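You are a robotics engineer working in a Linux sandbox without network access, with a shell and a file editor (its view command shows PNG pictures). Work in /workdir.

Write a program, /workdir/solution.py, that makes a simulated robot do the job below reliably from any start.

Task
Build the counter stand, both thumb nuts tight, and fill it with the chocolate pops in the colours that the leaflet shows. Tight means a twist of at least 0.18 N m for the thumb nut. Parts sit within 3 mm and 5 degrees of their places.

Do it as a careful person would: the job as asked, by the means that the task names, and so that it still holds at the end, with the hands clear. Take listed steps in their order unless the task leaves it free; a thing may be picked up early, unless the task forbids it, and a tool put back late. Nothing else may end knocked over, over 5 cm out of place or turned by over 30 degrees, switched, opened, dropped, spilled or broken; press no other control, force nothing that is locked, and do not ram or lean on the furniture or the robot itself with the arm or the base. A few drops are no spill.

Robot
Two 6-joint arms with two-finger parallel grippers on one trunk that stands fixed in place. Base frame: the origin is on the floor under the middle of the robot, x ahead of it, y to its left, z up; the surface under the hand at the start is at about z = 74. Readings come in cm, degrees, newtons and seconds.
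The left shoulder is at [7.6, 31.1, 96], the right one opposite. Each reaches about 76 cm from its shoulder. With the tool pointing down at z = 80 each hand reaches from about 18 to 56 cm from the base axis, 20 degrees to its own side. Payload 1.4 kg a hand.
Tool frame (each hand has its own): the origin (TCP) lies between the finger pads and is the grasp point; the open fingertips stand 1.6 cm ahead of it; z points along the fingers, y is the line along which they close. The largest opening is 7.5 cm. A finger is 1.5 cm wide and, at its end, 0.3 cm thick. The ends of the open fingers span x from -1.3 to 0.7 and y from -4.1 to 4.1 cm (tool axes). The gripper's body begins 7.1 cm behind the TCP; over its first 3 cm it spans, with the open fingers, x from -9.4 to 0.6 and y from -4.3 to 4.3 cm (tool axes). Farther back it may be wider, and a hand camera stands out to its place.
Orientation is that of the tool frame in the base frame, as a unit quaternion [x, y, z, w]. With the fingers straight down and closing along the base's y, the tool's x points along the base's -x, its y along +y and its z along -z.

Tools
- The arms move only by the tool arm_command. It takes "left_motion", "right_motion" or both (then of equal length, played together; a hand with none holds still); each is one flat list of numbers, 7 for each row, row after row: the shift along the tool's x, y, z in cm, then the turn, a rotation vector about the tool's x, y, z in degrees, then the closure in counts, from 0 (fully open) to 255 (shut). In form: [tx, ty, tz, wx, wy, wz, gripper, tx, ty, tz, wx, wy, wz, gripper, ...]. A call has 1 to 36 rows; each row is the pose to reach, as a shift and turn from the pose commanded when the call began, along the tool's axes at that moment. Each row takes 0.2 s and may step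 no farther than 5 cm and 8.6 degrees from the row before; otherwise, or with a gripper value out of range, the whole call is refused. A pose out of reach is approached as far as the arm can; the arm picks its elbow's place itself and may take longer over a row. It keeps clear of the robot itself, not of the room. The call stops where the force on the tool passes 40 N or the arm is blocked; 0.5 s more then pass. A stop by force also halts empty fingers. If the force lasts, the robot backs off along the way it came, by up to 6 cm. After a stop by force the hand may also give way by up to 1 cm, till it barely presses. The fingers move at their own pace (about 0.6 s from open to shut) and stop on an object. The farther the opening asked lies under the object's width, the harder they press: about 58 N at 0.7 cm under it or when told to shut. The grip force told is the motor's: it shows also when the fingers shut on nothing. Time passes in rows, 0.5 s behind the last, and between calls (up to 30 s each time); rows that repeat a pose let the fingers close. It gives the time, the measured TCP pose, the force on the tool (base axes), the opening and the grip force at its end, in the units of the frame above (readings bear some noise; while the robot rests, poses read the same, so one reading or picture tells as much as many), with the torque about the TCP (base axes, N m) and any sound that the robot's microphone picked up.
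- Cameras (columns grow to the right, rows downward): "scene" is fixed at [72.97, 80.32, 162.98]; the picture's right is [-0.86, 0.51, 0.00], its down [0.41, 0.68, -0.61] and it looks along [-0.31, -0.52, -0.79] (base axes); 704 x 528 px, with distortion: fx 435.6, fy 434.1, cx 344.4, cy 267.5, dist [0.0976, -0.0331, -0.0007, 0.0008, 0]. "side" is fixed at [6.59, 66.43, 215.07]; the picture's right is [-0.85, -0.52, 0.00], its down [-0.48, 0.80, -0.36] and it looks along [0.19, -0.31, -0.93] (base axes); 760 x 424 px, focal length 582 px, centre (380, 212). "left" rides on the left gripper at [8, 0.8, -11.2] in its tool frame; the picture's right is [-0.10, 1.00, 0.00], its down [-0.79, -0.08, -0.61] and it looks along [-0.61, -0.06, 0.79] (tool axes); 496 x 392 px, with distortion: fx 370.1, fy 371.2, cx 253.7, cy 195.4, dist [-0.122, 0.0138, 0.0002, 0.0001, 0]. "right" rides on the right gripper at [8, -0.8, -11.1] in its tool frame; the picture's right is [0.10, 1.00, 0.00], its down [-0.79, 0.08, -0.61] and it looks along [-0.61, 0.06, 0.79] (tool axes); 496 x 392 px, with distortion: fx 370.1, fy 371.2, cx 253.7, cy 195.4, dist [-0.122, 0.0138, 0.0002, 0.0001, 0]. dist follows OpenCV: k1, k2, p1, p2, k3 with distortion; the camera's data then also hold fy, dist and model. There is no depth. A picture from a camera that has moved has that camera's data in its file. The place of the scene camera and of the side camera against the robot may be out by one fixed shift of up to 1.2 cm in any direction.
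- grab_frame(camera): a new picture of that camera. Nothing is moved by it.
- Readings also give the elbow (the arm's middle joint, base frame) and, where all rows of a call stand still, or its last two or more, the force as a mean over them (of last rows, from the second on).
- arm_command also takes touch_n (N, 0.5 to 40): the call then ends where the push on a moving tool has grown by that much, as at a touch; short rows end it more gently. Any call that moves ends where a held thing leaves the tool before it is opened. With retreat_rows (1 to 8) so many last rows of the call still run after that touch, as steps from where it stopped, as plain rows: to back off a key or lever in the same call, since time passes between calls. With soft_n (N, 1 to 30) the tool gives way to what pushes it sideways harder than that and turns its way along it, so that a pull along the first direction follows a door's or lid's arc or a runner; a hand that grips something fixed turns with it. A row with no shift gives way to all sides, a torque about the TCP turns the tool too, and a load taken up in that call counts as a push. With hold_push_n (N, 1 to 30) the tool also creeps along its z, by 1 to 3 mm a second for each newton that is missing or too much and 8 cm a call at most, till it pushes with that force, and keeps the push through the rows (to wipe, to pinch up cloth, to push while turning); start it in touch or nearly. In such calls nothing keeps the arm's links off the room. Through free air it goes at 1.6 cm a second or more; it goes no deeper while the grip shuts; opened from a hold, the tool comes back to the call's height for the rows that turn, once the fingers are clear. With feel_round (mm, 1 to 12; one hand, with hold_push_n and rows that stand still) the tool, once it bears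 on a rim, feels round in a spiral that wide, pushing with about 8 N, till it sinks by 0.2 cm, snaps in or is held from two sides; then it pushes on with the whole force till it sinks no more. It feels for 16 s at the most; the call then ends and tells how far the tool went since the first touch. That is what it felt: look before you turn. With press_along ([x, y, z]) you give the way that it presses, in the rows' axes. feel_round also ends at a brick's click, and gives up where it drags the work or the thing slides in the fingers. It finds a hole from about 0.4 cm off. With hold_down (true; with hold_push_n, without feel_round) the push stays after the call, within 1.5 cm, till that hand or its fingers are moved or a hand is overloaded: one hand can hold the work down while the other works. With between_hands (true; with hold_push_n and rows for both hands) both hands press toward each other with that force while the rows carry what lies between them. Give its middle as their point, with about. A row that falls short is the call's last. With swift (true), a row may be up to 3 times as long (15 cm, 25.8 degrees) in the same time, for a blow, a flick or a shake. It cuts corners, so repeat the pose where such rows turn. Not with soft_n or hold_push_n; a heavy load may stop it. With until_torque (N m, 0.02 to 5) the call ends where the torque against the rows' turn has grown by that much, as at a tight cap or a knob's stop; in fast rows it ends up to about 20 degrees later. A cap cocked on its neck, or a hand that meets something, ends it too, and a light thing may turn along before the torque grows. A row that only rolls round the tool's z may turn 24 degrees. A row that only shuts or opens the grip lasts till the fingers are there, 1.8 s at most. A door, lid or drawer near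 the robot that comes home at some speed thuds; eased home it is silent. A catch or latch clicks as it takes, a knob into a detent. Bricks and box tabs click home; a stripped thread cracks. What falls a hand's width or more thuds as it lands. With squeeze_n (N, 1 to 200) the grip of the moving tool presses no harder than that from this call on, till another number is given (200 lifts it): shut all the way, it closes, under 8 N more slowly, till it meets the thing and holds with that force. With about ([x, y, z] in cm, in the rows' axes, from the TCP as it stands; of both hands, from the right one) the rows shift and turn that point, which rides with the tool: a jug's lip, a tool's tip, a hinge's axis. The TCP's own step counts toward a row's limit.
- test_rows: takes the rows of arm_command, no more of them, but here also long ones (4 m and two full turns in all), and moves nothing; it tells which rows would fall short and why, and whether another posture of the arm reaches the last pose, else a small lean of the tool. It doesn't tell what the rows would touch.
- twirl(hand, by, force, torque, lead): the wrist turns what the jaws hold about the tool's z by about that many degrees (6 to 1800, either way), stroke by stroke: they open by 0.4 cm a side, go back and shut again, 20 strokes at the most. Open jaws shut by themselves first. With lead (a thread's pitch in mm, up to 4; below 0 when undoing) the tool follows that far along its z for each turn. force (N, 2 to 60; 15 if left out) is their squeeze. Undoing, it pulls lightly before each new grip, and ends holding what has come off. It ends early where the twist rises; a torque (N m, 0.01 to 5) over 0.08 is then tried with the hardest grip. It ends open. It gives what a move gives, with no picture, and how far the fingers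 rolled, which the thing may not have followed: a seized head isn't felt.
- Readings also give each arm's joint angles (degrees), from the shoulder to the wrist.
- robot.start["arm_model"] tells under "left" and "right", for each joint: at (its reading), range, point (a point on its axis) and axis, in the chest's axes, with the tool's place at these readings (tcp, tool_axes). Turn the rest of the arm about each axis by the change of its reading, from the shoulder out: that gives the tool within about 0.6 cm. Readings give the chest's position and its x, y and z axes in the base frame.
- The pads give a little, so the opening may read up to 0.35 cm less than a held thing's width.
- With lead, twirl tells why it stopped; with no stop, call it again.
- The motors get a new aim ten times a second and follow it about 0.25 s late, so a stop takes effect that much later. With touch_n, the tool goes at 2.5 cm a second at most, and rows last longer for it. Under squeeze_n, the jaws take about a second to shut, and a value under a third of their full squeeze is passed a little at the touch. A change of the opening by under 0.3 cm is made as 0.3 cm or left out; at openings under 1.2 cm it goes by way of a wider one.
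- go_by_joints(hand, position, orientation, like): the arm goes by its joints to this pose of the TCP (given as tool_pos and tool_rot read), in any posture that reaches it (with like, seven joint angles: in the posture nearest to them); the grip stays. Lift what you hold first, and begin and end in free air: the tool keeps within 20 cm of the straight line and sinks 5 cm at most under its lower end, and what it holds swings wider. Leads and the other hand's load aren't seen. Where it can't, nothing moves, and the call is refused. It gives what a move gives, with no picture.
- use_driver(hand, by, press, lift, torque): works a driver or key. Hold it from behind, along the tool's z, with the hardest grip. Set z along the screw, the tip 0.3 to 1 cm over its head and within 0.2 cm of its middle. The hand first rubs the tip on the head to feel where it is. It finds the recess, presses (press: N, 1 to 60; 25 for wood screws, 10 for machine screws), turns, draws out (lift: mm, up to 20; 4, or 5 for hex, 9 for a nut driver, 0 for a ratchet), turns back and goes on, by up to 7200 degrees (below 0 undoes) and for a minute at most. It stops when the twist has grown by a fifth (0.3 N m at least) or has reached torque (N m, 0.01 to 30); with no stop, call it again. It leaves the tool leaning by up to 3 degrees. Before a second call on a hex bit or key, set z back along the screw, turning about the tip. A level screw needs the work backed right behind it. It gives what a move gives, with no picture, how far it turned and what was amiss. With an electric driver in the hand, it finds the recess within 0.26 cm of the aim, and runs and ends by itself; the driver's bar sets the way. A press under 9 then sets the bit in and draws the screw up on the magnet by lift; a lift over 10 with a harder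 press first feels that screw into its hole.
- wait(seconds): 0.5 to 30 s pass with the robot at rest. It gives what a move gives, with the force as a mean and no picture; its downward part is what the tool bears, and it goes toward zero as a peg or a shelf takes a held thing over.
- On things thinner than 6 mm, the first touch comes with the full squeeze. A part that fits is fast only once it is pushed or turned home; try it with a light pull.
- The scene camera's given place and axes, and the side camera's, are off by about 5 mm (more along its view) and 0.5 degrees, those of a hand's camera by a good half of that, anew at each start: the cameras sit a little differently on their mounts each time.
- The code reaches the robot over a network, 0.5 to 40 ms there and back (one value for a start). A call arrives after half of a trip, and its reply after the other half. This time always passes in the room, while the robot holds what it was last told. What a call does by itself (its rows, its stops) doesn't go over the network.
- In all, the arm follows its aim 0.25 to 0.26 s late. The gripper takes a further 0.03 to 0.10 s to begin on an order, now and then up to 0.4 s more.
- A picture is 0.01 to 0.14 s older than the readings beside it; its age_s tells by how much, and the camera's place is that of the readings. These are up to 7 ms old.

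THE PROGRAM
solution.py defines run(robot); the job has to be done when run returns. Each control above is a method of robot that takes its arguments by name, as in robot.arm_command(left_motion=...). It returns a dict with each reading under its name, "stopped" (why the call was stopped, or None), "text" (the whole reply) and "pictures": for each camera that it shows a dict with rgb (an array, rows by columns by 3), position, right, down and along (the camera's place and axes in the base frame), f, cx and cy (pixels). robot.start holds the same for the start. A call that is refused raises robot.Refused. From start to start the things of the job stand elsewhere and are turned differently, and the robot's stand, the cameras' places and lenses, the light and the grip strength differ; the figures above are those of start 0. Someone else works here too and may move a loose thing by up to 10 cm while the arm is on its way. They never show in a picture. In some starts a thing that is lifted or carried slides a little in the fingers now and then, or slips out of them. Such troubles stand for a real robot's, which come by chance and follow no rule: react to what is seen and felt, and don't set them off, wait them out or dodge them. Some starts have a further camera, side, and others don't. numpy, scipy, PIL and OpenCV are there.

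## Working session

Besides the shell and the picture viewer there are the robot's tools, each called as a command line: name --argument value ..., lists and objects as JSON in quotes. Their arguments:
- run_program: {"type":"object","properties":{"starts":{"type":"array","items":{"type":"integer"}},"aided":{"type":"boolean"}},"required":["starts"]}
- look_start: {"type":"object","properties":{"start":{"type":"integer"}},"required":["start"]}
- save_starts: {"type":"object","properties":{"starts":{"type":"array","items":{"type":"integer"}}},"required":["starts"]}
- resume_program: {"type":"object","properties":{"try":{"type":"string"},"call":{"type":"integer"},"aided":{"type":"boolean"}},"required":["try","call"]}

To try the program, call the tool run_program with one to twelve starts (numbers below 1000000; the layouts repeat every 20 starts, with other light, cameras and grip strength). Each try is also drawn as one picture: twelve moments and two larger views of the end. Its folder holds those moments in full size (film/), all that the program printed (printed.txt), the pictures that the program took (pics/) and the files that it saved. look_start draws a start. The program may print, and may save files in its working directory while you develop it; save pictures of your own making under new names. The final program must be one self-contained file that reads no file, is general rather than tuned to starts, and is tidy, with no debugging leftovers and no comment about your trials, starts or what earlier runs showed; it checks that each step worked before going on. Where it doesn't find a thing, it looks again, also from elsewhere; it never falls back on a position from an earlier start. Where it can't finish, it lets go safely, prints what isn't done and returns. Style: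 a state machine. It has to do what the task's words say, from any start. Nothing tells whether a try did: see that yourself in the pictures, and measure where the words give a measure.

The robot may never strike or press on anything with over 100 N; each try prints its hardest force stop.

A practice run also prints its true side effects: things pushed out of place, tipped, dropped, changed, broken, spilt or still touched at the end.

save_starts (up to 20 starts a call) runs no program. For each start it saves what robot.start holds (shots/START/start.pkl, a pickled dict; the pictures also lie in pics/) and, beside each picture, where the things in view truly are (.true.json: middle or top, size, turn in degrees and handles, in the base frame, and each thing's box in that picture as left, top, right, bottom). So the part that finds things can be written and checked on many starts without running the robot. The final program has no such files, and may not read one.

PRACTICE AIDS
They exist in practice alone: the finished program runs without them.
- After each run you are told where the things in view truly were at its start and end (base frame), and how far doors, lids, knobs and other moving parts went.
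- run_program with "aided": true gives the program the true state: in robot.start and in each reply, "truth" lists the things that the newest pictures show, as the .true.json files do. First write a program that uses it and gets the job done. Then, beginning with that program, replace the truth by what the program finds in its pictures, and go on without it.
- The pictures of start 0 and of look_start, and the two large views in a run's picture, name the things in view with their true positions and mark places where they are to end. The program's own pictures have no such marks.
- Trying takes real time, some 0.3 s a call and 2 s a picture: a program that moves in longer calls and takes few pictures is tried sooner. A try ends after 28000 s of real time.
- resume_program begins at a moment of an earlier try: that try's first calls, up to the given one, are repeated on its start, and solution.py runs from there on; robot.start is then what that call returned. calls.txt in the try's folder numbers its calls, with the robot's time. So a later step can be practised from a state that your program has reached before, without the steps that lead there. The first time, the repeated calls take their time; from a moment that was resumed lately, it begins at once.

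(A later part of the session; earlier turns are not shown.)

```bash
cd /workdir/runs; grep -vE "  gap|slide" 015_start101/dbg.txt | cut -c1-230 | head -40
```

```text
[258 488s] span -125.00 100.00 [52.99 25.14 84.19] [52.93 25.09 74.  ]
[312 496s] swing -125.00 100.00 True yaw 99.7 [ 0.13  0.14 -0.87] F [-1.  1.  1.] M [-0.01, 0.01, 0.0] gap 3.72 [('base', [49.1, 12.2, 78.7], -87.0, 0), (' nut', [52.7, 24.9, 83.2], -15.0, 0)]
[316 508s] swing 100.00 -125.00 True yaw -124.6 [-0.12 -0.01 -0.99] F [-4.  0. -0.] M [0.01, -0.13, 0.04] gap 2.74 [('base', [49.1, 12.2, 78.7], -87.0, 0), (' nut', [52.7, 24.9, 83.1], 130.0, 0)]
[318 515s] swing -125.00 100.00 True yaw 99.8 [ 0.02 -0.02 -0.69] F [-1.  0. -0.] M [0.0, 0.01, 0.0] gap 3.74 [('base', [49.1, 12.2, 78.7], -87.0, 0), (' nut', [52.7, 24.9, 83.1], 129.0, 0)]
[320 520s] swing 100.00 55.00 True yaw 55.5 [-0.01  0.08 -0.84] F [-2.  1.  1.] M [0.04, -0.16, 0.02] gap 2.79 [('base', [49.1, 12.2, 78.7], -87.0, 0), (' nut', [52.7, 24.9, 83.1], 88.0, 0)]
[321 523s] swing 55.00 10.00 True yaw 10.6 [ 0.08  0.08 -0.85] F [-1. -0.  0.] M [-0.08, -0.03, 0.03] gap 2.72 [('base', [49.1, 12.2, 78.7], -87.0, 0), (' nut', [52.7, 24.9, 83.1], 49.0, 0)]
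[322 526s] swing 10.00 -35.00 True yaw -34.3 [ 0.08  0.1  -0.84] F [ 2. -1.  0.] M [-0.06, 0.04, 0.02] gap 2.72 [('base', [49.1, 12.2, 78.7], -87.0, 0), (' nut', [52.7, 24.9, 83.1], 4.0, 0)]
[323 528s] swing -35.00 -80.00 True yaw -79.4 [ 0.09  0.02 -0.88] F [-0.  1.  0.] M [0.05, 0.08, 0.02] gap 2.72 [('base', [49.1, 12.2, 78.7], -87.0, 0), (' nut', [52.7, 24.9, 83.1], -40.0, 0)]
[324 531s] swing -80.00 -125.00 True yaw -124.5 [-0.04 -0.07 -0.86] F [-0.  0.  0.] M [0.04, -0.04, 0.04] gap 2.72 [('base', [49.1, 12.2, 78.7], -87.0, 0), (' nut', [52.7, 24.9, 83.1], -85.0, 0)]
[326 538s] swing -125.00 100.00 True yaw 100.1 [ 0.05  0.04 -0.72] F [ 2. -1.  0.] M [0.02, 0.04, -0.01] gap 3.72 [('base', [49.1, 12.2, 78.7], -87.0, 0), (' nut', [52.7, 24.9, 83.1], -85.0, 0)]
[328 542s] swing 100.00 55.00 True yaw 55.5 [ 0.04  0.07 -1.03] F [ 1. -1.  0.] M [0.04, -0.03, 0.0] gap 2.79 [('base', [49.1, 12.2, 78.7], -87.0, 0), (' nut', [52.7, 24.9, 83.0], -129.0, 0)]
[329 545s] swing 55.00 10.00 True yaw 10.4 [ 0.05  0.16 -1.08] F [-2.  1. -1.] M [0.09, -0.01, 0.07] gap 2.78 [('base', [49.1, 12.2, 78.7], -87.0, 0), (' nut', [52.7, 24.9, 83.0], -172.0, 0)]
[330 548s] swing 10.00 -35.00 True yaw -34.7 [ 0.11  0.11 -1.01] F [ 3.  0. -0.] M [0.0, 0.0, 0.07] gap 2.77 [('base', [49.1, 12.2, 78.7], -87.0, 0), (' nut', [52.7, 24.9, 83.0], 144.0, 0)]
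[331 551s] swing -35.00 -80.00 True yaw -79.4 [ 0.06  0.1  -1.05] F [-4. -1. -1.] M [0.0, -0.02, 0.04] gap 2.76 [('base', [49.1, 12.2, 78.7], -87.0, 0), (' nut', [52.7, 24.9, 83.0], 101.0, 0)]
[332 554s] swing -80.00 -125.00 True yaw -123.4 [-0.03  0.13 -1.02] F [-4.  1.  0.] M [-0.02, -0.09, 0.23] gap 2.85 [('base', [49.1, 12.2, 78.7], -87.0, 0), (' nut', [52.7, 24.9, 83.0], 75.0, 0)]
[334 562s] swing -125.00 100.00 True yaw 99.9 [-0.07  0.01 -0.63] F [-1. -0. -0.] M [0.01, -0.03, -0.04] gap 3.74 [('base', [49.1, 12.2, 78.7], -87.0, 0), (' nut', [52.7, 24.9, 83.0], 75.0, 0)]
[336 568s] swing 100.00 55.00 True yaw 56.0 [ 0.33  0.47 -0.78] F [1. 0. 1.] M [0.05, 0.05, 0.05] gap 2.65 [('base', [49.1, 12.2, 78.7], -87.0, 0), (' nut', [52.7, 24.9, 83.0], 75.0, 0)]
[337 571s] STOP stopped in row 9 (left hand): the held thing left the tool; the commanded pose is now the measured one
[337 571s] swing 55.00 10.00 False yaw 17.7 [ 1.45  0.58 -0.56] F [-1.  1. -0.] M [0.03, -0.02, 0.01] gap 0.00 [('base', [49.0, 12.2, 78.7], -87.0, 0), (' nut', [52.6, 24.9, 83.0], 75.0, 0)]
[338 572s] swing 17.72 14.72 True yaw 15.3 [ 1.45  0.46 -0.54] F [ 2.  1. -0.] M [-0.01, 0.02, -0.05] gap 0.00 [('base', [48.9, 12.2, 78.7], -87.0, 0), (' nut', [52.5, 24.9, 83.0], 75.0, 0)]
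[339 573s] swing 14.72 11.72 True yaw 12.4 [ 1.43  0.43 -0.55] F [ 0.  1. -1.] M [-0.04, -0.04, 0.01] gap 0.00 [('base', [48.9, 12.2, 78.7], -87.0, 0), (' nut', [52.5, 24.9, 83.0], 75.0, 0)]
[340 574s] swing 11.72 8.72 True yaw 9.4 [ 1.39  0.44 -0.53] F [-1.  2. -2.] M [0.04, -0.05, 0.01] gap 0.00 [('base', [48.9, 12.2, 78.7], -87.0, 0), (' nut', [52.4, 24.9, 83.0], 75.0, 0)]
[341 575s] swing 8.72 5.72 True yaw 6.5 [ 1.42  0.43 -0.49] F [4. 2. 0.] M [0.03, 0.01, 0.02] gap 0.00 [('base', [48.9, 12.2, 78.7], -87.0, 0), (' nut', [52.4, 24.9, 83.0], 75.0, 0)]
[342 576s] swing 5.72 2.72 True yaw 3.4 [ 1.41  0.4  -0.52] F [2. 0. 0.] M [0.04, -0.01, 0.02] gap 0.00 [('base', [48.9, 12.2, 78.7], -87.0, 0), (' nut', [52.4, 24.9, 83.0], 75.0, 0)]
[343 577s] swing 2.72 -0.28 True yaw 0.3 [ 1.41  0.37 -0.5 ] F [ 1. -0. -1.] M [0.02, -0.04, 0.0] gap 0.00 [('base', [48.9, 12.2, 78.7], -87.0, 0), (' nut', [52.4, 24.9, 83.0], 75.0, 0)]
[344 578s] swing -0.28 -3.28 True yaw -2.6 [ 1.45  0.34 -0.45] F [4. 1. 0.] M [0.02, 0.02, 0.05] gap 0.00 [('base', [48.9, 12.2, 78.7], -87.0, 0), (' nut', [52.4, 24.9, 83.0], 75.0, 0)]
[345 579s] swing -3.28 -6.28 True yaw -5.7 [ 1.43  0.42 -0.5 ] F [-1.  1. -1.] M [0.04, -0.03, 0.02] gap 0.00 [('base', [48.9, 12.2, 78.7], -87.0, 0), (' nut', [52.4, 24.9, 83.0], 75.0, 0)]
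[346 580s] swing -6.28 -9.28 True yaw -8.7 [ 1.43  0.5  -0.46] F [ 0.  1. -2.] M [0.03, -0.05, -0.01] gap 0.00 [('base', [48.9, 12.2, 78.7], -87.0, 0), (' nut', [52.4, 24.9, 83.0], 75.0, 0)]
[347 581s] swing -9.28 2.72 True yaw 2.7 [ 1.4   0.37 -0.47] F [ 1.  0. -0.] M [0.0, -0.05, 0.0] gap 0.00 [('base', [48.9, 12.2, 78.7], -87.0, 0), (' nut', [52.4, 24.9, 83.0], 75.0, 0)]
[350 583s] [('base', [48.9, 12.1, 78.7], -87.0, 0), (' nut', [52.4, 24.8, 83.0], 75.0, 0)]
[350 583s] END cpu 0.37
```

```bash
cd /workdir; ls; wc -l src/*.py dev/*.py; cat dev/build.sh
```

```text
__pycache__
dev
pics
runs
shots
solution.py
src
start0
v
   289 src/p1.py
   362 src/p2.py
   249 src/p3.py
   338 src/p4.py
   161 src/p5.py
   250 src/p6.py
   206 src/p7.py
   103 src/p8.py
    27 dev/cam0.py
     7 dev/col.py
    70 dev/dbg.py
     5 dev/ed.py
    18 dev/err1.py
    42 dev/err2.py
    15 dev/fake.py
    66 dev/fit0.py
    26 dev/geo1.py
    42 dev/geo2.py
    21 dev/grip1.py
    19 dev/grip2.py
    45 dev/kin.py
    12 dev/l1.py
    12 dev/l2.py
     9 dev/l3.py
    11 dev/l4.py
     7 dev/l5.py
    20 dev/l6.py
    25 dev/l7.py
     8 dev/l8.py
    24 dev/lg.py
    16 dev/lib.py
     7 dev/m1.py
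     6 dev/m10.py
    10 dev/m2.py
    30 dev/m3.py
     8 dev/m4.py
    13 dev/m5.py
    10 dev/m6.py
    18 dev/m7.py
    10 dev/m8.py
    20 dev/m9.py
    10 dev/mont.py
    42 dev/pl.py
    20 dev/plat.py
    21 dev/replay.py
     7 dev/show.py
  2051 dev/solution_.py
    21 dev/sv.py
    17 dev/t1.py
    20 dev/t2.py
    24 dev/t3.py
    16 dev/t4.py
     9 dev/t5.py
    10 dev/t6.py
     8 dev/truth.py
    15 dev/x1.py
    23 dev/x10.py
    20 dev/x2.py
    27 dev/x3.py
    24 dev/x4.py
    20 dev/x5.py
    20 dev/x6.py
    16 dev/x7.py
    16 dev/x8.py
    16 dev/x9.py
    51 dev/xlib.py
    11 dev/zo.py
    11 dev/zoom.py
  5183 total
#!/bin/bash
cd /workdir; cat src/p[0-9].py > solution.py
for f in "$@"; do cat dev/$f.py >> solution.py; done
python -m py_compile solution.py && wc -l solution.py
```

```bash
cd /workdir; cat src/p1.py src/p2.py
```

```text
"""Builds the chocolate pop stand and fills it as its leaflet shows.

Lengths are in cm and angles in degrees. A pose is a 4 x 4 matrix in the robot's base frame; a
twist is a rotation vector followed by a shift. The job itself is the state machine in class Job.
"""
from collections import namedtuple
from functools import cached_property, lru_cache

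import cv2
import numpy as np
from scipy import ndimage
from scipy.spatial.transform import Rotation

TABLE = 74.0
HANDS = ('left', 'right')
OTHER = {'left': 'right', 'right': 'left'}
EX, EY, EZ = np.eye(3)
RNG = np.random.default_rng(0)


class Setback(Exception):
    """A step did not work out; the state machine looks again and tries anew."""


# ------------------------------------------------------------------------------------ geometry

def norm(v):
    return np.linalg.norm(v, axis=-1)


def unit(v):
    v = np.asarray(v, float)
    return v / (norm(v)[..., None] + 1e-12)


def vec(*columns):
    return np.stack(np.broadcast_arrays(*columns), -1).astype(float)


def grid(*axes):
    return np.stack(np.meshgrid(*axes, indexing='ij'), -1).reshape(-1, len(axes)).astype(float)


def heading(angle):
    return vec(np.cos(np.radians(angle)), np.sin(np.radians(angle)), 0)


def bearing(v):
    return np.degrees(np.arctan2(v[..., 1], v[..., 0]))


def angle_between(a, b):
    return np.degrees(np.arccos(np.clip((unit(a) * unit(b)).sum(-1), -1, 1)))


def rot(v):
    v = np.asarray(v, float)
    return Rotation.from_rotvec(v.reshape(-1, 3), degrees=True).as_matrix().reshape(v.shape + (3,))


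def rotvec(R):
    return Rotation.from_matrix(R.reshape(-1, 3, 3)).as_rotvec(degrees=True).reshape(R.shape[:-1])


def pose(R=np.eye(3), p=(0, 0, 0)):
    R, p = np.asarray(R, float), np.asarray(p, float)
    T = np.zeros(np.broadcast_shapes(R.shape[:-2], p.shape[:-1]) + (4, 4))
    T[..., :3, :3], T[..., :3, 3], T[..., 3, 3] = R, p, 1
    return T


def flat(x, y, yaw=0.0, z=TABLE):
    return pose(rot(vec(0, 0, yaw)), vec(x, y, z))


def along(p, z, x=(0.6, 0.64, 0.48)):
    """The pose at p with the given z axis and its x axis as near to x as can be."""
    z = unit(z)
    y = unit(np.cross(z, x))
    return pose(np.stack(np.broadcast_arrays(np.cross(y, z), y, z), -1), p)


def inv(T):
    R = np.swapaxes(T[..., :3, :3], -1, -2)
    return pose(R, -(R @ T[..., :3, 3:])[..., 0])


def apply(T, points):
    """Points (n x 3) given in the frame of each pose of T, in the outer frame."""
    points = np.asarray(points, float)
    if points.ndim == 1:
        return T[..., :3, :3] @ points + T[..., :3, 3]
    return points @ np.swapaxes(T[..., :3, :3], -1, -2) + T[..., None, :3, 3]


def shifted(T, shift):
    return pose(T[..., :3, :3], T[..., :3, 3] + shift)


def twisted(T, twist):
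    return pose(rot(twist[..., :3]) @ T[..., :3, :3], T[..., :3, 3] + twist[..., 3:])


def twist_to(A, B):
    """The twist, in base axes, that takes pose A to pose B."""
    turn = rotvec(B[..., :3, :3] @ np.swapaxes(A[..., :3, :3], -1, -2))
    return np.concatenate([turn, B[..., :3, 3] - A[..., :3, 3]], -1)


def turned(T, turn, pivot):
    """T turned by a rotation vector about a point."""
    R = rot(turn)
    return pose(R @ T[..., :3, :3], (R @ (T[..., :3, 3] - pivot)[..., None])[..., 0] + pivot)


def spread(*sigmas):
    return np.diag(np.square(np.hstack(sigmas)))


# ---------------------------------------------------------------------------------- kinematics

SIDE = {'left': 1, 'right': -1}
JOINT_AXES = np.array([EZ, EY, EY, EY, EZ, EX])
LINKS = np.array([[0, 0, 0], [2, 0, 0], [0, 0, 26.4], [24.5, 0, 6], [7.4, 0, 0], [0, 0, 0]])
FLANGE_TO_TOOL = pose([[0, 0, 1], [0, 1, 0], [-1, 0, 0]], [16.63, 0, -4.4])
JOINT_LOW = np.array([-110, -88, -76, -88, -88, -118.0])
JOINT_HIGH = np.array([110, 118, 85, 88, 88, 118.0])


def shoulder(hand):
    return np.array([6.0, 30.0 * SIDE[hand], 96.0])


def camera_mount(hand):
    side = SIDE[hand]
    return along([8.04, 0.8 * side, -11.15], [-0.609, -0.06 * side, 0.791], [-0.0985 * side, 0.995, 0])


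def joint_frames(hand, q):
    frames = [pose(p=shoulder(hand))]
    for i in range(6):
        frames.append(frames[-1] @ pose(rot(q[..., i, None] * JOINT_AXES[i]), LINKS[i]))
    return frames[1:]


def forward(hand, q):
    return joint_frames(hand, q)[-1] @ FLANGE_TO_TOOL


def inverse(hand, T):
    """Joint angles for tool poses, elbow up, and by how much the arm could stretch farther."""
    x, y, z = (T[..., :3, i] for i in range(3))
    wrist = T[..., :3, 3] - 4.4 * x - 16.63 * z - shoulder(hand)
    swing = bearing(wrist)
    out, side = heading(swing), heading(swing + 90)
    pitch = np.arctan2(-z[..., 2], (z * out).sum(-1))
    normal = out * np.sin(pitch)[..., None] + EZ * np.cos(pitch)[..., None]
    roll = np.arctan2((y * normal).sum(-1), -(x * normal).sum(-1))
    yaw = np.arcsin(np.clip((z * side).sum(-1), -1, 1))
    r = norm(wrist[..., :2]) - 2 - 7.4 * np.cos(pitch)
    h = wrist[..., 2] + 7.4 * np.sin(pitch)
    upper, fore = 26.4, np.hypot(24.5, 6)
    bend = np.arccos(np.clip((r * r + h * h - upper ** 2 - fore ** 2) / (2 * upper * fore), -1, 1))
    lift = np.arctan2(r, h) - np.arctan2(fore * np.sin(bend), upper + fore * np.cos(bend))
    elbow = bend - np.arctan2(24.5, 6)
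    nod = (pitch - lift - elbow + np.pi) % (2 * np.pi) - np.pi
    q = np.degrees(vec(np.radians(swing), lift, elbow, nod, yaw, roll))
    return q, upper + fore - np.hypot(r, h)


def leeway(q, stretch):
    """How far a posture is from its limits, in degrees; 1 cm of stretch counts as 10."""
    joints = np.minimum(q - JOINT_LOW, JOINT_HIGH - q)[..., [0, 1, 3, 4, 5]].min(-1)
    return np.minimum(np.minimum(joints, JOINT_HIGH[2] - q[..., 2]), 10 * stretch)


class Calibration:
    """Where the hands and their cameras truly are, learnt from their views of the stand's base.

    The 25 numbers of an arm: joint zeroes, sag of four joints per cm of lever, twist of the arm's
    mount, shift of the tool, twist of the camera on the tool.
    """
    MEAN = np.hstack([np.zeros(6), [0.008, 0.002, 0.04, 0.017], np.zeros(15)])
    SIGMA = np.hstack([[0.2] * 3, [2.5] * 3, [0.008, 0.006, 0.015, 0.015], [0.47] * 3, [0.63] * 3,
                       [0.08] * 3, [0.22] * 3, [0.26] * 3])
    SCATTER = spread([0.08] * 3, [0.05] * 3)
    Sight = namedtuple('Sight', 'hand q camera weight place')

    def __init__(self):
        self.errors = {hand: self.MEAN.copy() for hand in HANDS}
        self.doubt = {hand: spread(self.SIGMA) for hand in HANDS}
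        self.finger_sights = {hand: [] for hand in HANDS}
        self.sights, self.places, self.drifts = [], [], []
        self.place_doubt = np.zeros((3, 3))

    @property
    def stand(self):
        return flat(*self.places[-1])

    def new_place(self, drift, place=None):
        """From now on the stand may be off its last place by about drift cm."""
        self.places.append(self.places[-1] if place is None else place)
        self.drifts.append(drift * np.array([1, 1, 3]))
        self.place_doubt = spread(self.drifts[-1] if place is None else np.zeros(3))

    @staticmethod
    def joint_error(hand, q, e):
        frames = joint_frames(hand, q)
        weight = apply(frames[5], [6, 0, 0])
        levers = vec(0, *[np.cross(weight - frames[j][..., :3, 3], frames[j][..., :3, :3] @ JOINT_AXES[j])[..., 2]
                          for j in range(1, 5)], 0)
        return e[..., :6] + levers * vec(0, *np.moveaxis(e[..., 6:10], -1, 0), 0)

    @staticmethod
    def mount(hand, e):
        return twisted(pose(p=shoulder(hand)), e[..., 10:16]) @ pose(p=-shoulder(hand))

    def tool(self, hand, q, e=None):
        e = self.errors[hand] if e is None else e
        return self.mount(hand, e) @ forward(hand, q + self.joint_error(hand, q, e)) @ pose(p=e[..., 16:19])

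    def lens(self, hand, e=None):
        """The camera's pose in the tool's frame."""
        return twisted(camera_mount(hand), (self.errors[hand] if e is None else e)[..., 19:25])

    def camera(self, hand, q, e=None):
        return self.tool(hand, q, e) @ self.lens(hand, e)

    def joints(self, hand, T):
        """The joint readings at which the tool truly has the poses T, and their leeway."""
        e = self.errors[hand]
        q, stretch = inverse(hand, inv(self.mount(hand, e)) @ T @ pose(p=-e[16:19]))
        q = q - self.joint_error(hand, q - e[:6], e)
        return q, leeway(q, stretch)

    def camera_doubt(self, hand, q):
        """Covariance of the twist by which the camera may be off against the stand."""
        camera = self.camera(hand, q)
        J = twist_to(camera, self.camera(hand, q, self.errors[hand] + 1e-3 * np.eye(25))).T / 1e-3
        doubt = J @ self.doubt[hand] @ J.T + self.SCATTER
        if self.places:
            J = twist_to(camera, flat(*(self.places[-1] + 1e-3 * np.eye(3)).T) @ inv(self.stand) @ camera).T / 1e-3
            doubt += J @ self.place_doubt @ J.T
        return doubt

    def add_sight(self, hand, q, camera, weight):
        """Takes in a measured camera pose with its information matrix."""
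        weight = weight @ np.linalg.inv(np.eye(6) + self.SCATTER @ weight)
        self.sights.append(self.Sight(hand, q, inv(self.stand) @ camera, weight, len(self.places) - 1))
        self.solve()

    def solve(self):
        size = 50 + 3 * len(self.places)
        for _ in range(3):
            H, g = np.eye(size) / 20.0 ** 2, np.zeros(size)
            for k in range(1, len(self.places)):
                at, J = 47 + 3 * k + np.arange(6), np.hstack([np.eye(3), -np.eye(3)]) / self.drifts[k][:, None]
                H[np.ix_(at, at)] += J.T @ J
                g[at] -= J.T @ J @ np.hstack(self.places[k - 1:k + 1])
            for k, hand in enumerate(HANDS):
                own, e = np.arange(25) + 25 * k, self.errors[hand]
                H[own, own] += 1 / self.SIGMA ** 2
                g[own] += (self.MEAN - e) / self.SIGMA ** 2
                for twist, weight in self.finger_sights[hand]:
                    H[np.ix_(own[19:], own[19:])] += weight
                    g[own[19:]] += weight @ (twist - e[19:])
                sights = [s for s in self.sights if s.hand == hand]
                if not sights:
                    continue
                q, relative = np.array([s.q for s in sights]), np.array([s.camera for s in sights])
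                places = np.array([self.places[s.place] for s in sights])
                model, seen = self.camera(hand, q), flat(*places.T) @ relative
                by_error = twist_to(model[:, None], self.camera(hand, q[:, None], e + 1e-3 * np.eye(25)))
                nudged = flat(*np.moveaxis(places[:, None] + 1e-3 * np.eye(3), -1, 0)) @ relative[:, None]
                slopes = np.concatenate([by_error, twist_to(nudged, seen[:, None])], 1) / 1e-3
                for s, J, miss in zip(sights, slopes, twist_to(model, seen)):
                    W = s.weight / (1 + (miss @ s.weight @ miss / 25 if len(sights) > 4 else 0))
                    at = np.hstack([own, 50 + 3 * s.place + np.arange(3)])
                    H[np.ix_(at, at)] += J @ W @ J.T
                    g[at] += J @ W @ miss
            step = np.linalg.solve(H, g)
            self.places = list(np.array(self.places) + step[50:].reshape(-1, 3))
            for k, hand in enumerate(HANDS):
                self.errors[hand] = self.errors[hand] + step[25 * k:25 * k + 25]
        for k, hand in enumerate(HANDS):
            own = slice(25 * k, 25 * k + 25)
            self.doubt[hand] = np.linalg.inv(H[own, own])
        self.place_doubt = np.linalg.inv(H[-3:, -3:])


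# -------------------------------------------------------------------------------------- shapes

# A convex piece of a thing: the hull of its corners, grown by a radius; the colour of the piece;
# the colour against which its outline counts (None: any other); the spacing of outline samples.
Piece = namedtuple('Piece', 'corners radius colour ground spacing')


def box_corners(half_x, half_y, low, high, inset=0.0):
    return grid([inset - half_x, half_x - inset], [inset - half_y, half_y - inset], [low + inset, high - inset])


def tube_corners(x, y, radius, low, high):
    rim = heading(np.arange(0, 360, 15)) * radius * 1.005
    return np.vstack([rim + [x, y, low], rim + [x, y, high]])


# The stand's frame: origin on the table under its middle, x from the front sockets to the rods.
BASE_TOP, SOCKET, ROD_TOP = 2.2, 1.8, 9.4
PILLAR_HEIGHT, NUT_HEIGHT, SHELF_THICK = 5.0, 1.6, 1.0
SHELF_TOP = BASE_TOP + PILLAR_HEIGHT + SHELF_THICK
ROW_X, ROD_Y = 4.2, 12.5
BASE_ROW, SHELF_ROW = 5.4 * np.arange(2, -3, -1), 5.4 * np.arange(1.5, -2, -1)
BALL, STICK, STICK_RADIUS = 1.5, 7.4, 0.22

BASE_SHAPE = [Piece(box_corners(7, 15, 0.13, BASE_TOP, 0.18), 0.18, 'wood', 'table', 0.5)] + [
    Piece(tube_corners(-ROW_X, y, 0.7, BASE_TOP, BASE_TOP + SOCKET), 0, 'brass', 'plain', 0.3) for y in BASE_ROW]
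THREADS = {y: Piece(tube_corners(ROW_X, y, 0.37, 8.26, 9.35), 0, 'steel', 'plain', 0.13) for y in (ROD_Y, -ROD_Y)}
SHELF_SHAPE = [Piece(box_corners(2, 14.8, -SHELF_THICK / 2, SHELF_THICK / 2, 0.1), 0.1, 'wood', 'table', 0.5)] + [
    Piece(tube_corners(0, y, 0.7, SHELF_THICK / 2, SHELF_THICK / 2 + SOCKET), 0, 'brass', 'plain', 0.3)
    for y in SHELF_ROW]

# The leaflet's frame: origin under the middle of its lower edge, x away from the reader.
PAGE = pose(rot(30 * EY))
DIAGRAM, DIAGRAM_SCALE = PAGE @ along([0, -15.5, 6.6], -EX, EZ), 0.307
DIAGRAM_SHAPE = [Piece(DIAGRAM_SCALE * box_corners(7, 15, -0.02, 0.02), 0, 'ink', 'paper', 0.15)]
FLAVOURS = ('milk', 'white', 'ruby')
ROUND = {'pillar': (1.2, PILLAR_HEIGHT / 2), 'nut': (1.4, NUT_HEIGHT / 2)}

# A pop's frame has its origin in the ball and z pointing from the stick's tip to the ball.
SHAPES = {
    'shelf': SHELF_SHAPE,
    'pillar': [Piece(tube_corners(0, 0, 1.2, -PILLAR_HEIGHT / 2, PILLAR_HEIGHT / 2), 0, 'brown', None, 0.25)],
    'nut': [Piece(tube_corners(0, 0, 1.4, -NUT_HEIGHT / 2, NUT_HEIGHT / 2), 0, 'metal', None, 0.2)],
    'block': [Piece(box_corners(4.8, 12.5, 0, 2.6), 0, 'paper', 'table', 0.7)],
    'leaflet': [Piece(apply(PAGE, box_corners(0.02, 21, 0, 29.7)), 0, 'paper', 'table', 0.7)],
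    **{flavour: [Piece(np.zeros((1, 3)), BALL, flavour, None, 0.2),
                 Piece(vec(0, 0, [-BALL - 0.5, STICK_RADIUS - STICK]), STICK_RADIUS, 'stick', None, 0.2)]
       for flavour in FLAVOURS}}


def placed(shape, T):
    return [piece._replace(corners=apply(T, piece.corners)) for piece in shape]


def lying(angle):
    """The direction from the ball to the tip of a pop that lies on the table with this heading."""
    drop = (BALL - STICK_RADIUS) / STICK
    return heading(angle) * np.sqrt(1 - drop ** 2) - drop * EZ


def finger_corners(side, gap):
    """A finger as three convex pieces, from its tip backward, in the tool's frame."""
    cuts = [(1.6, -0.57, 0.67, 0.28), (-1.4, -2.84, 0.78, 0.72), (-3.0, -4.1, 0.7, 1.3),
            (-5.4, -10.3, 0.7, 2.4), (-7.1, -10.3, 0.7, 2.4)]
    rings = [grid([back, front], [side * gap / 2, side * (gap / 2 + thick)], [z]) for z, back, front, thick in cuts]
< truncated lines 356-365 >
...mean(0) - eye)
    local = apply(inv(view), corners)
    if len(corners) == 1:
        count = int(2 * np.pi * piece.radius / piece.spacing)
        lean = min(piece.radius / local[0, 2], 0.9)
        normals = (heading(np.arange(count) * 360 / count) * np.sqrt(1 - lean ** 2) - lean * EZ) @ view[:3, :3].T
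        return corners + piece.radius * normals, normals
    seen = 100 * local[:, :2] / np.maximum(local[:, 2:], 1)
    a = corners[cv2.convexHull(seen.astype(np.float32), returnPoints=False)[:, 0]]
    b = np.roll(a, -1, 0)
    counts = np.maximum(norm(b - a) // piece.spacing, 1).astype(int)
    side = np.repeat(np.arange(len(a)), counts)
    share = (np.arange(len(side)) - np.repeat(np.cumsum(counts) - counts, counts) + 0.5) / counts[side]
    normals = unit(np.cross(b - eye, a - eye))[side]
    return a[side] + (b - a)[side] * share[:, None] + piece.radius * normals, normals


# ------------------------------------------------------------------------------------ pictures

def above(x, limit, width):
    return 0.5 + 0.5 * np.tanh((x - limit) / (2 * width))


def below(x, limit, width):
    return above(-x, -limit, width)


# How much a pixel looks like each material, from its redness, blueness and brightness: the logs
# of red over green, of blue over green and of the mean, each less that of the green table.
COLOURS = {
    'table': lambda r, b, v: below(r, .12, .02) * above(b, -.2, .04) * below(b, .12, .03) * above(v, -.85, .08),
    'wood': lambda r, b, v: above(r, .27, .03) * below(b, -.08, .03) * above(b, -.55, .06) * above(v, -.9, .1),
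    'brass': lambda r, b, v: below(b, -.55, .06) * above(r, .1, .04),
    'metal': lambda r, b, v: below(b, -.42, .05) * above(r, .1, .04),
    'brown': lambda r, b, v: above(r, .3, .03) * below(b, .02, .02) * above(b, -.42, .04) * below(v, -.22, .07),
    'milk': lambda r, b, v: above(r, .27, .02) * above(b + .75 * r, .13, .015) * below(b, .04, .015),
    'ruby': lambda r, b, v: above(r, .3, .03) * above(b, .06, .015),
    'white': lambda r, b, v: above(r, .115, .015) * below(r, .3, .015) * above(b, -.13, .02) * below(b, .055, .01)
    * above(v, -.6, .1),
    'pale': lambda r, b, v: above(r, .1, .02) * below(r, .29, .02) * above(b, -.02, .02) * above(v, -.4, .08),
    'stick': lambda r, b, v: above(r, .09, .02) * below(r, .3, .02) * above(b, -.04, .02) * below(b, .16, .015)
    * above(v, -.7, .08),
    'steel': lambda r, b, v: above(r, .11, .015) * below(r, .28, .02) * above(b, .03, .015) * below(b, .17, .015),
    'dark': lambda r, b, v: above(r, .08, .03) * below(r, .33, .03) * above(b, -.08, .03) * below(v, -.35, .08),
}
COLOURS['paper'] = lambda *c: np.maximum(COLOURS['white'](*c), COLOURS['pale'](*c))
COLOURS['ink'] = lambda r, b, v: above(r, .3, .03) * below(b, -.1, .03)
COLOURS['plain'] = lambda *c: COLOURS['wood'](*c) + COLOURS['table'](*c)


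def tones(rgb, blur=0.7):
    logs = np.log(cv2.GaussianBlur(rgb.astype(np.float32), (0, 0), blur) + 6)
    return np.dstack([logs[..., 0] - logs[..., 1], logs[..., 2] - logs[..., 1], logs.mean(-1)])


def sample(image, uv, outside=0):
    """The image at the given pixel places, of any shape."""
    places = np.asarray(uv, np.float32).reshape(-1, 2)
    padded = np.resize(places, (len(places) // 1024 + 1, 1024, 2))
    values = cv2.remap(image, padded, None, cv2.INTER_LINEAR, borderValue=outside)
    return values.reshape((-1,) + image.shape[2:])[:len(places)].reshape(uv.shape[:-1] + image.shape[2:])


class Lens:
    """The optics of a hand camera and the table's colour as it shows it."""

    def __init__(self, data):
        self.focal = np.array([data['f'], data.get('fy', data['f'])])
        self.centre = np.array([data['cx'], data['cy']])
        self.distortion = np.array(data.get('dist', np.zeros(5)), float)
        self.size = np.array(data['rgb'].shape[1::-1])
        self.table_tones = []

    def project(self, local):
        n = np.clip(local[..., :2] / np.maximum(local[..., 2:], 0.5), -1.3, 1.3)
        x, y, r = n[..., 0], n[..., 1], (n * n).sum(-1)
        k1, k2, p1, p2, k3 = self.distortion
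        skew = vec(2 * p1 * x * y + p2 * (r + 2 * x * x), p1 * (r + 2 * y * y) + 2 * p2 * x * y)
        return (n * (1 + r * (k1 + r * (k2 + r * k3)))[..., None] + skew) * self.focal + self.centre

    def rays(self, uv):
        n = (np.asarray(uv, float) - self.centre) / self.focal
        for _ in range(6):
            n = n + (uv - self.project(vec(n[..., 0], n[..., 1], 1))) / self.focal
        return unit(vec(n[..., 0], n[..., 1], 1))

    def learn_table(self, rgb):
        red, blue, value = np.moveaxis(tones(rgb, 1.5)[::3, ::3], -1, 0)
        green = (red < -0.08) & (red > -0.6) & (blue > -0.45) & (blue < 0.15) & (value > 4.1)
        if green.mean() > 0.08 and len(self.table_tones) < 15:
            self.table_tones.append([np.median(c[green]) for c in (red, blue, value)])

    @property
    def table(self):
        return np.median(self.table_tones or [[-0.2, -0.1, 4.8]], 0).astype(np.float32)


@lru_cache(maxsize=32)
def open_view(lens, hand, gap):
    """The pixels that a hand's own gripper leaves free."""
    free = np.ones(lens.size[::-1], np.uint8)
    rail = grid([-9.4, 0.6], [-4.5, 4.5], [-10.1, -6.6])
    for corners in finger_corners(1, gap) + finger_corners(-1, gap) + [rail]:
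        uv = lens.project(apply(inv(camera_mount(hand)), corners))
        cv2.fillConvexPoly(free, cv2.convexHull(uv.astype(np.int32)), 0)
    return cv2.erode(free, np.ones((15, 15), np.uint8), borderValue=1).astype(np.float32)


class Picture:
    """A picture of a hand camera, with the camera's pose and the doubt about that pose."""

    def __init__(self, rgb, lens, hand, q, gap, camera, doubt):
        self.rgb, self.lens, self.hand, self.q, self.gap = rgb, lens, hand, q, gap
        self.camera, self.doubt, self.maps = camera, doubt, {}
        self.free = open_view(lens, hand, round(gap, 1))
        self.blockers, self.on_stand = np.zeros((0, 4)), None

    @property
    def eye(self):
        return self.camera[:3, 3]

    @cached_property
    def tones(self):
        return tones(self.rgb) - self.lens.table

    @cached_property
    def clear(self):
        """The pixels that are covered neither by the own gripper nor by the other arm."""
        width, height = self.lens.size
        uv = vec(np.arange(2, width, 4), np.arange(2, height, 4)[:, None])
        covered = hidden(self.eye, self.eye + 28 * self.rays(uv), self.blockers).astype(np.float32)
        return self.free * (cv2.resize(covered, (int(width), int(height))) < 0.1)

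    def colour(self, name):
        if name not in self.maps:
            self.maps[name] = COLOURS[name](*np.moveaxis(self.tones, -1, 0)).astype(np.float32)
        return self.maps[name]

    def apart_from(self, things):
        """The free pixels, less those that the things cover."""
        free = self.free.copy()
        for piece, T in [(piece, thing.pose) for thing in things for piece in SHAPES[thing.kind]]:
            rim = outline(piece._replace(radius=piece.radius + 0.15), T, self.eye)[0]
            if ((rim - self.eye) @ self.camera[:3, 2]).min() > 1:
                cv2.fillConvexPoly(free, cv2.convexHull(self.project(rim).astype(np.int32)), 0)
        return free

    def project(self, points):
        return self.lens.project((points - self.eye) @ self.camera[:3, :3])

    def rays(self, uv):
        return self.lens.rays(uv) @ self.camera[:3, :3].T

    def at_height(self, uv, z):
        rays = self.rays(uv)
        return self.eye + rays * ((z - self.eye[2]) / np.minimum(rays[..., 2], -1e-3))[..., None]

    def sees(self, points):
        """Which points lie in the picture, neither behind the own gripper nor behind the other arm."""
        ahead = (points - self.eye) @ self.camera[:3, 2] > 3
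        return ahead & (sample(self.free, self.project(points)) > 0.9) & ~hidden(self.eye, points, self.blockers)


def hidden(eye, points, spheres):
    """Which lines of sight from the eye to the points pass through one of the spheres."""
    ray = (points - eye)[..., None, :]
    centres = spheres[:, :3] - np.asarray(eye)[..., None, :]
    share = (centres * ray).sum(-1) / (ray * ray).sum(-1)
    return ((share > 0) & (share < 1) & (norm(centres - share[..., None] * ray) < spheres[:, 3])).any(-1)


# ----------------------------------------------------------------------------- outline fitting

Edges = namedtuple('Edges', 'points normals scale offset found piece')
Fit = namedtuple('Fit', 'pose doubt support')
EDGE_NOISE, EDGE_BIAS = 0.6, 0.6


def in_hull(polygon, uv, margin):
    """Which pixel places lie in the hull of the polygon's corners, grown by a margin."""
    a = cv2.convexHull(polygon.astype(np.float32))[:, 0]
    sides = unit(np.roll(a, -1, 0) - a)
    return (((uv[:, None] - a) * sides[:, ::-1] * [1, -1]).sum(-1) < margin).all(1)


def find_edges(picture, shape, T, reach, vote=False):
    """For each visible outline point of a shape, how many pixels outward its edge is seen.

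    With vote, the points first agree on one shift of the whole outline.
    """
    steps = np.arange(-reach - 3, reach + 3.01, 0.5)
    inner = np.arange(6, len(steps) - 6)
    rims, rows = [outline(piece, T, picture.eye) for piece in shape], []
    for index, (piece, (points, normals)) in enumerate(zip(shape, rims)):
        shown = picture.sees(points)
        for other, rim in zip(shape, rims):
            if other is not piece and other.ground == piece.ground == 'table':
                shown &= ~in_hull(picture.project(rim[0]), picture.project(points), 3)
        points, normals = points[shown], normals[shown]
        uv = picture.project(points)
        ahead = (picture.project(points + 0.02 * normals) - uv) / 0.02
        line = uv[:, None] + unit(ahead)[:, None] * steps[:, None]
        inside = sample(picture.colour(piece.colour), line)
        ground = sample(picture.colour(piece.ground), line) if piece.ground else 1 - 0.8 * inside
        rgb = 60 * inside[..., None] * np.ones(3) if piece.colour == 'steel' else sample(picture.rgb, line).astype(float)
        match = (inside[:, inner - 3] + inside[:, inner - 4]) * (ground[:, inner + 3] + ground[:, inner + 4]) / 4
        contrast = norm(rgb[:, inner + 2] - rgb[:, inner - 2])
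        rows.append((points, normals, ahead, rgb, match, contrast, np.full(len(points), index)))
    points, normals, ahead, rgb, match, contrast, piece = (np.concatenate(column) for column in zip(*rows))
    score = match * contrast / (contrast + 30)
    each, expected, width = np.arange(len(points)), np.zeros(len(points)), 2.0 * reach
    if vote and len(points):
        shifts = grid(*[np.arange(-reach, reach + 1)] * 2)
        offsets = shifts[norm(shifts) <= reach] @ unit(ahead).T
        votes = ndimage.maximum_filter1d(score, 5, axis=1)[each, np.rint(2 * (offsets + reach)).astype(int)]
        expected, width = offsets[np.argmax(votes.sum(1) * (1 - 0.2 * np.mean(offsets ** 2, 1) / reach ** 2))], 4.0
    best = np.argmax(score * np.exp(-((steps[inner] - expected[:, None]) / width) ** 2), 1)
    window = rgb[each[:, None], inner[best, None] + np.arange(-4, 5)]
    step = window[:, 0] - window[:, -1]
    share = np.einsum('nkc,nc->nk', window[:, 1:-1] - window[:, -1:], step) / ((step ** 2).sum(1)[:, None] + 1e-6)
    offset = steps[inner[best]] + 0.5 * np.clip(share, -0.2, 1.2).sum(1) - 1.5
    found = (match[each, best] > 0.2) & (contrast[each, best] > 9)
    return Edges(points, normals, norm(ahead), offset, found, piece)


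def edge_slopes(edges, origin):
    """Pixels by which each edge moves outward per unit of a twist of the thing about origin."""
    turn = np.radians(np.cross(edges.points - origin, edges.normals))
    return np.hstack([turn, edges.normals]) * edges.scale[:, None]


def edge_equations(edges, slopes, slack, tolerance, guess):
    """Normal equations for the first six unknowns; the others, with covariance slack, drop out."""
    J = np.hstack([slopes, edges.piece[:, None] == 0, edges.piece[:, None] > 0])
    prior = np.zeros((J.shape[1],) * 2)
    prior[6:-2, 6:-2], prior[-2:, -2:] = np.linalg.inv(slack), np.eye(2) / EDGE_BIAS ** 2
    rest, miss = np.zeros(J.shape[1] - 6), edges.offset - J[:, :6] @ guess
    for soft in (2 * tolerance, tolerance, tolerance):
        weight = edges.found / (1 + ((miss - J[:, 6:] @ rest) / soft) ** 2) / EDGE_NOISE ** 2
        H, g = J.T @ (J * weight[:, None]) + prior, J.T @ (weight * edges.offset)
        rest = np.linalg.solve(H[6:, 6:], g[6:] - H[6:, :6] @ guess)
    gain = H[:6, 6:] @ np.linalg.inv(H[6:, 6:])
    agree = edges.found & (np.abs(miss - J[:, 6:] @ rest) < 1.2)
    return H[:6, :6] - gain @ H[6:, :6], g[:6] - gain @ g[6:], agree


def narrowing(reach):
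    return [int(np.ceil(max(reach * share, 3))) for share in (1, 0.6, 0.3, 0.15, 0)]


def fit_thing(pictures, shape, T, doubt, reach=8):
    """The pose of a shape, near T with the covariance doubt, that best explains the pictures.

    The support holds, per picture and piece, the numbers of agreeing and of visible outline points.
    """
    start, prior = T, np.linalg.inv(doubt)
    for round_, pixels in enumerate(narrowing(reach)):
        found = [find_edges(p, shape, T, pixels, vote=round_ == 0) for p in pictures]
        slopes = [np.hstack([edge_slopes(e, T[:3, 3]), edge_slopes(e, p.eye)]) for e, p in zip(found, pictures)]
        step = np.zeros(6)
        for tolerance in (pixels, pixels / 2, pixels / 4):
            parts = [edge_equations(e, J, p.doubt, tolerance, step) for e, J, p in zip(found, slopes, pictures)]
            H = prior + sum(part[0] for part in parts)
            step = np.linalg.solve(H, prior @ twist_to(T, start) + sum(part[1] for part in parts))
        T = twisted(T, step)
    support = [[np.bincount(e.piece, part[2], len(shape)), np.bincount(e.piece, minlength=len(shape))]
               for e, part in zip(found, parts)]
    return Fit(T, np.linalg.inv(H), np.array(support, float).transpose(0, 2, 1))


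def fit_camera(picture, shape, T, reach):
    """Moves a picture's camera so that a shape at T fits it.

    Gives the pose that the edges alone ask for, its information matrix and the agreement of each edge.
    """
    start, prior = picture.camera, np.linalg.inv(picture.doubt)
    for round_, pixels in enumerate(narrowing(reach)):
        edges = find_edges(picture, shape, T, pixels, vote=round_ == 0)
        step = np.zeros(6)
        for tolerance in (pixels, pixels / 2, pixels / 4):
            H, g, agree = edge_equations(edges, -edge_slopes(edges, picture.eye), np.zeros((0, 0)), tolerance, step)
            step = np.linalg.solve(H + prior, g + prior @ twist_to(picture.camera, start))
        last, picture.camera = picture.camera, twisted(picture.camera, step)
    picture.doubt = np.linalg.inv(H + prior)
    loose = np.linalg.inv(spread([3] * 3, [1.5] * 3))
    return twisted(last, np.linalg.solve(H + loose, g + loose @ step)), H, agree
```

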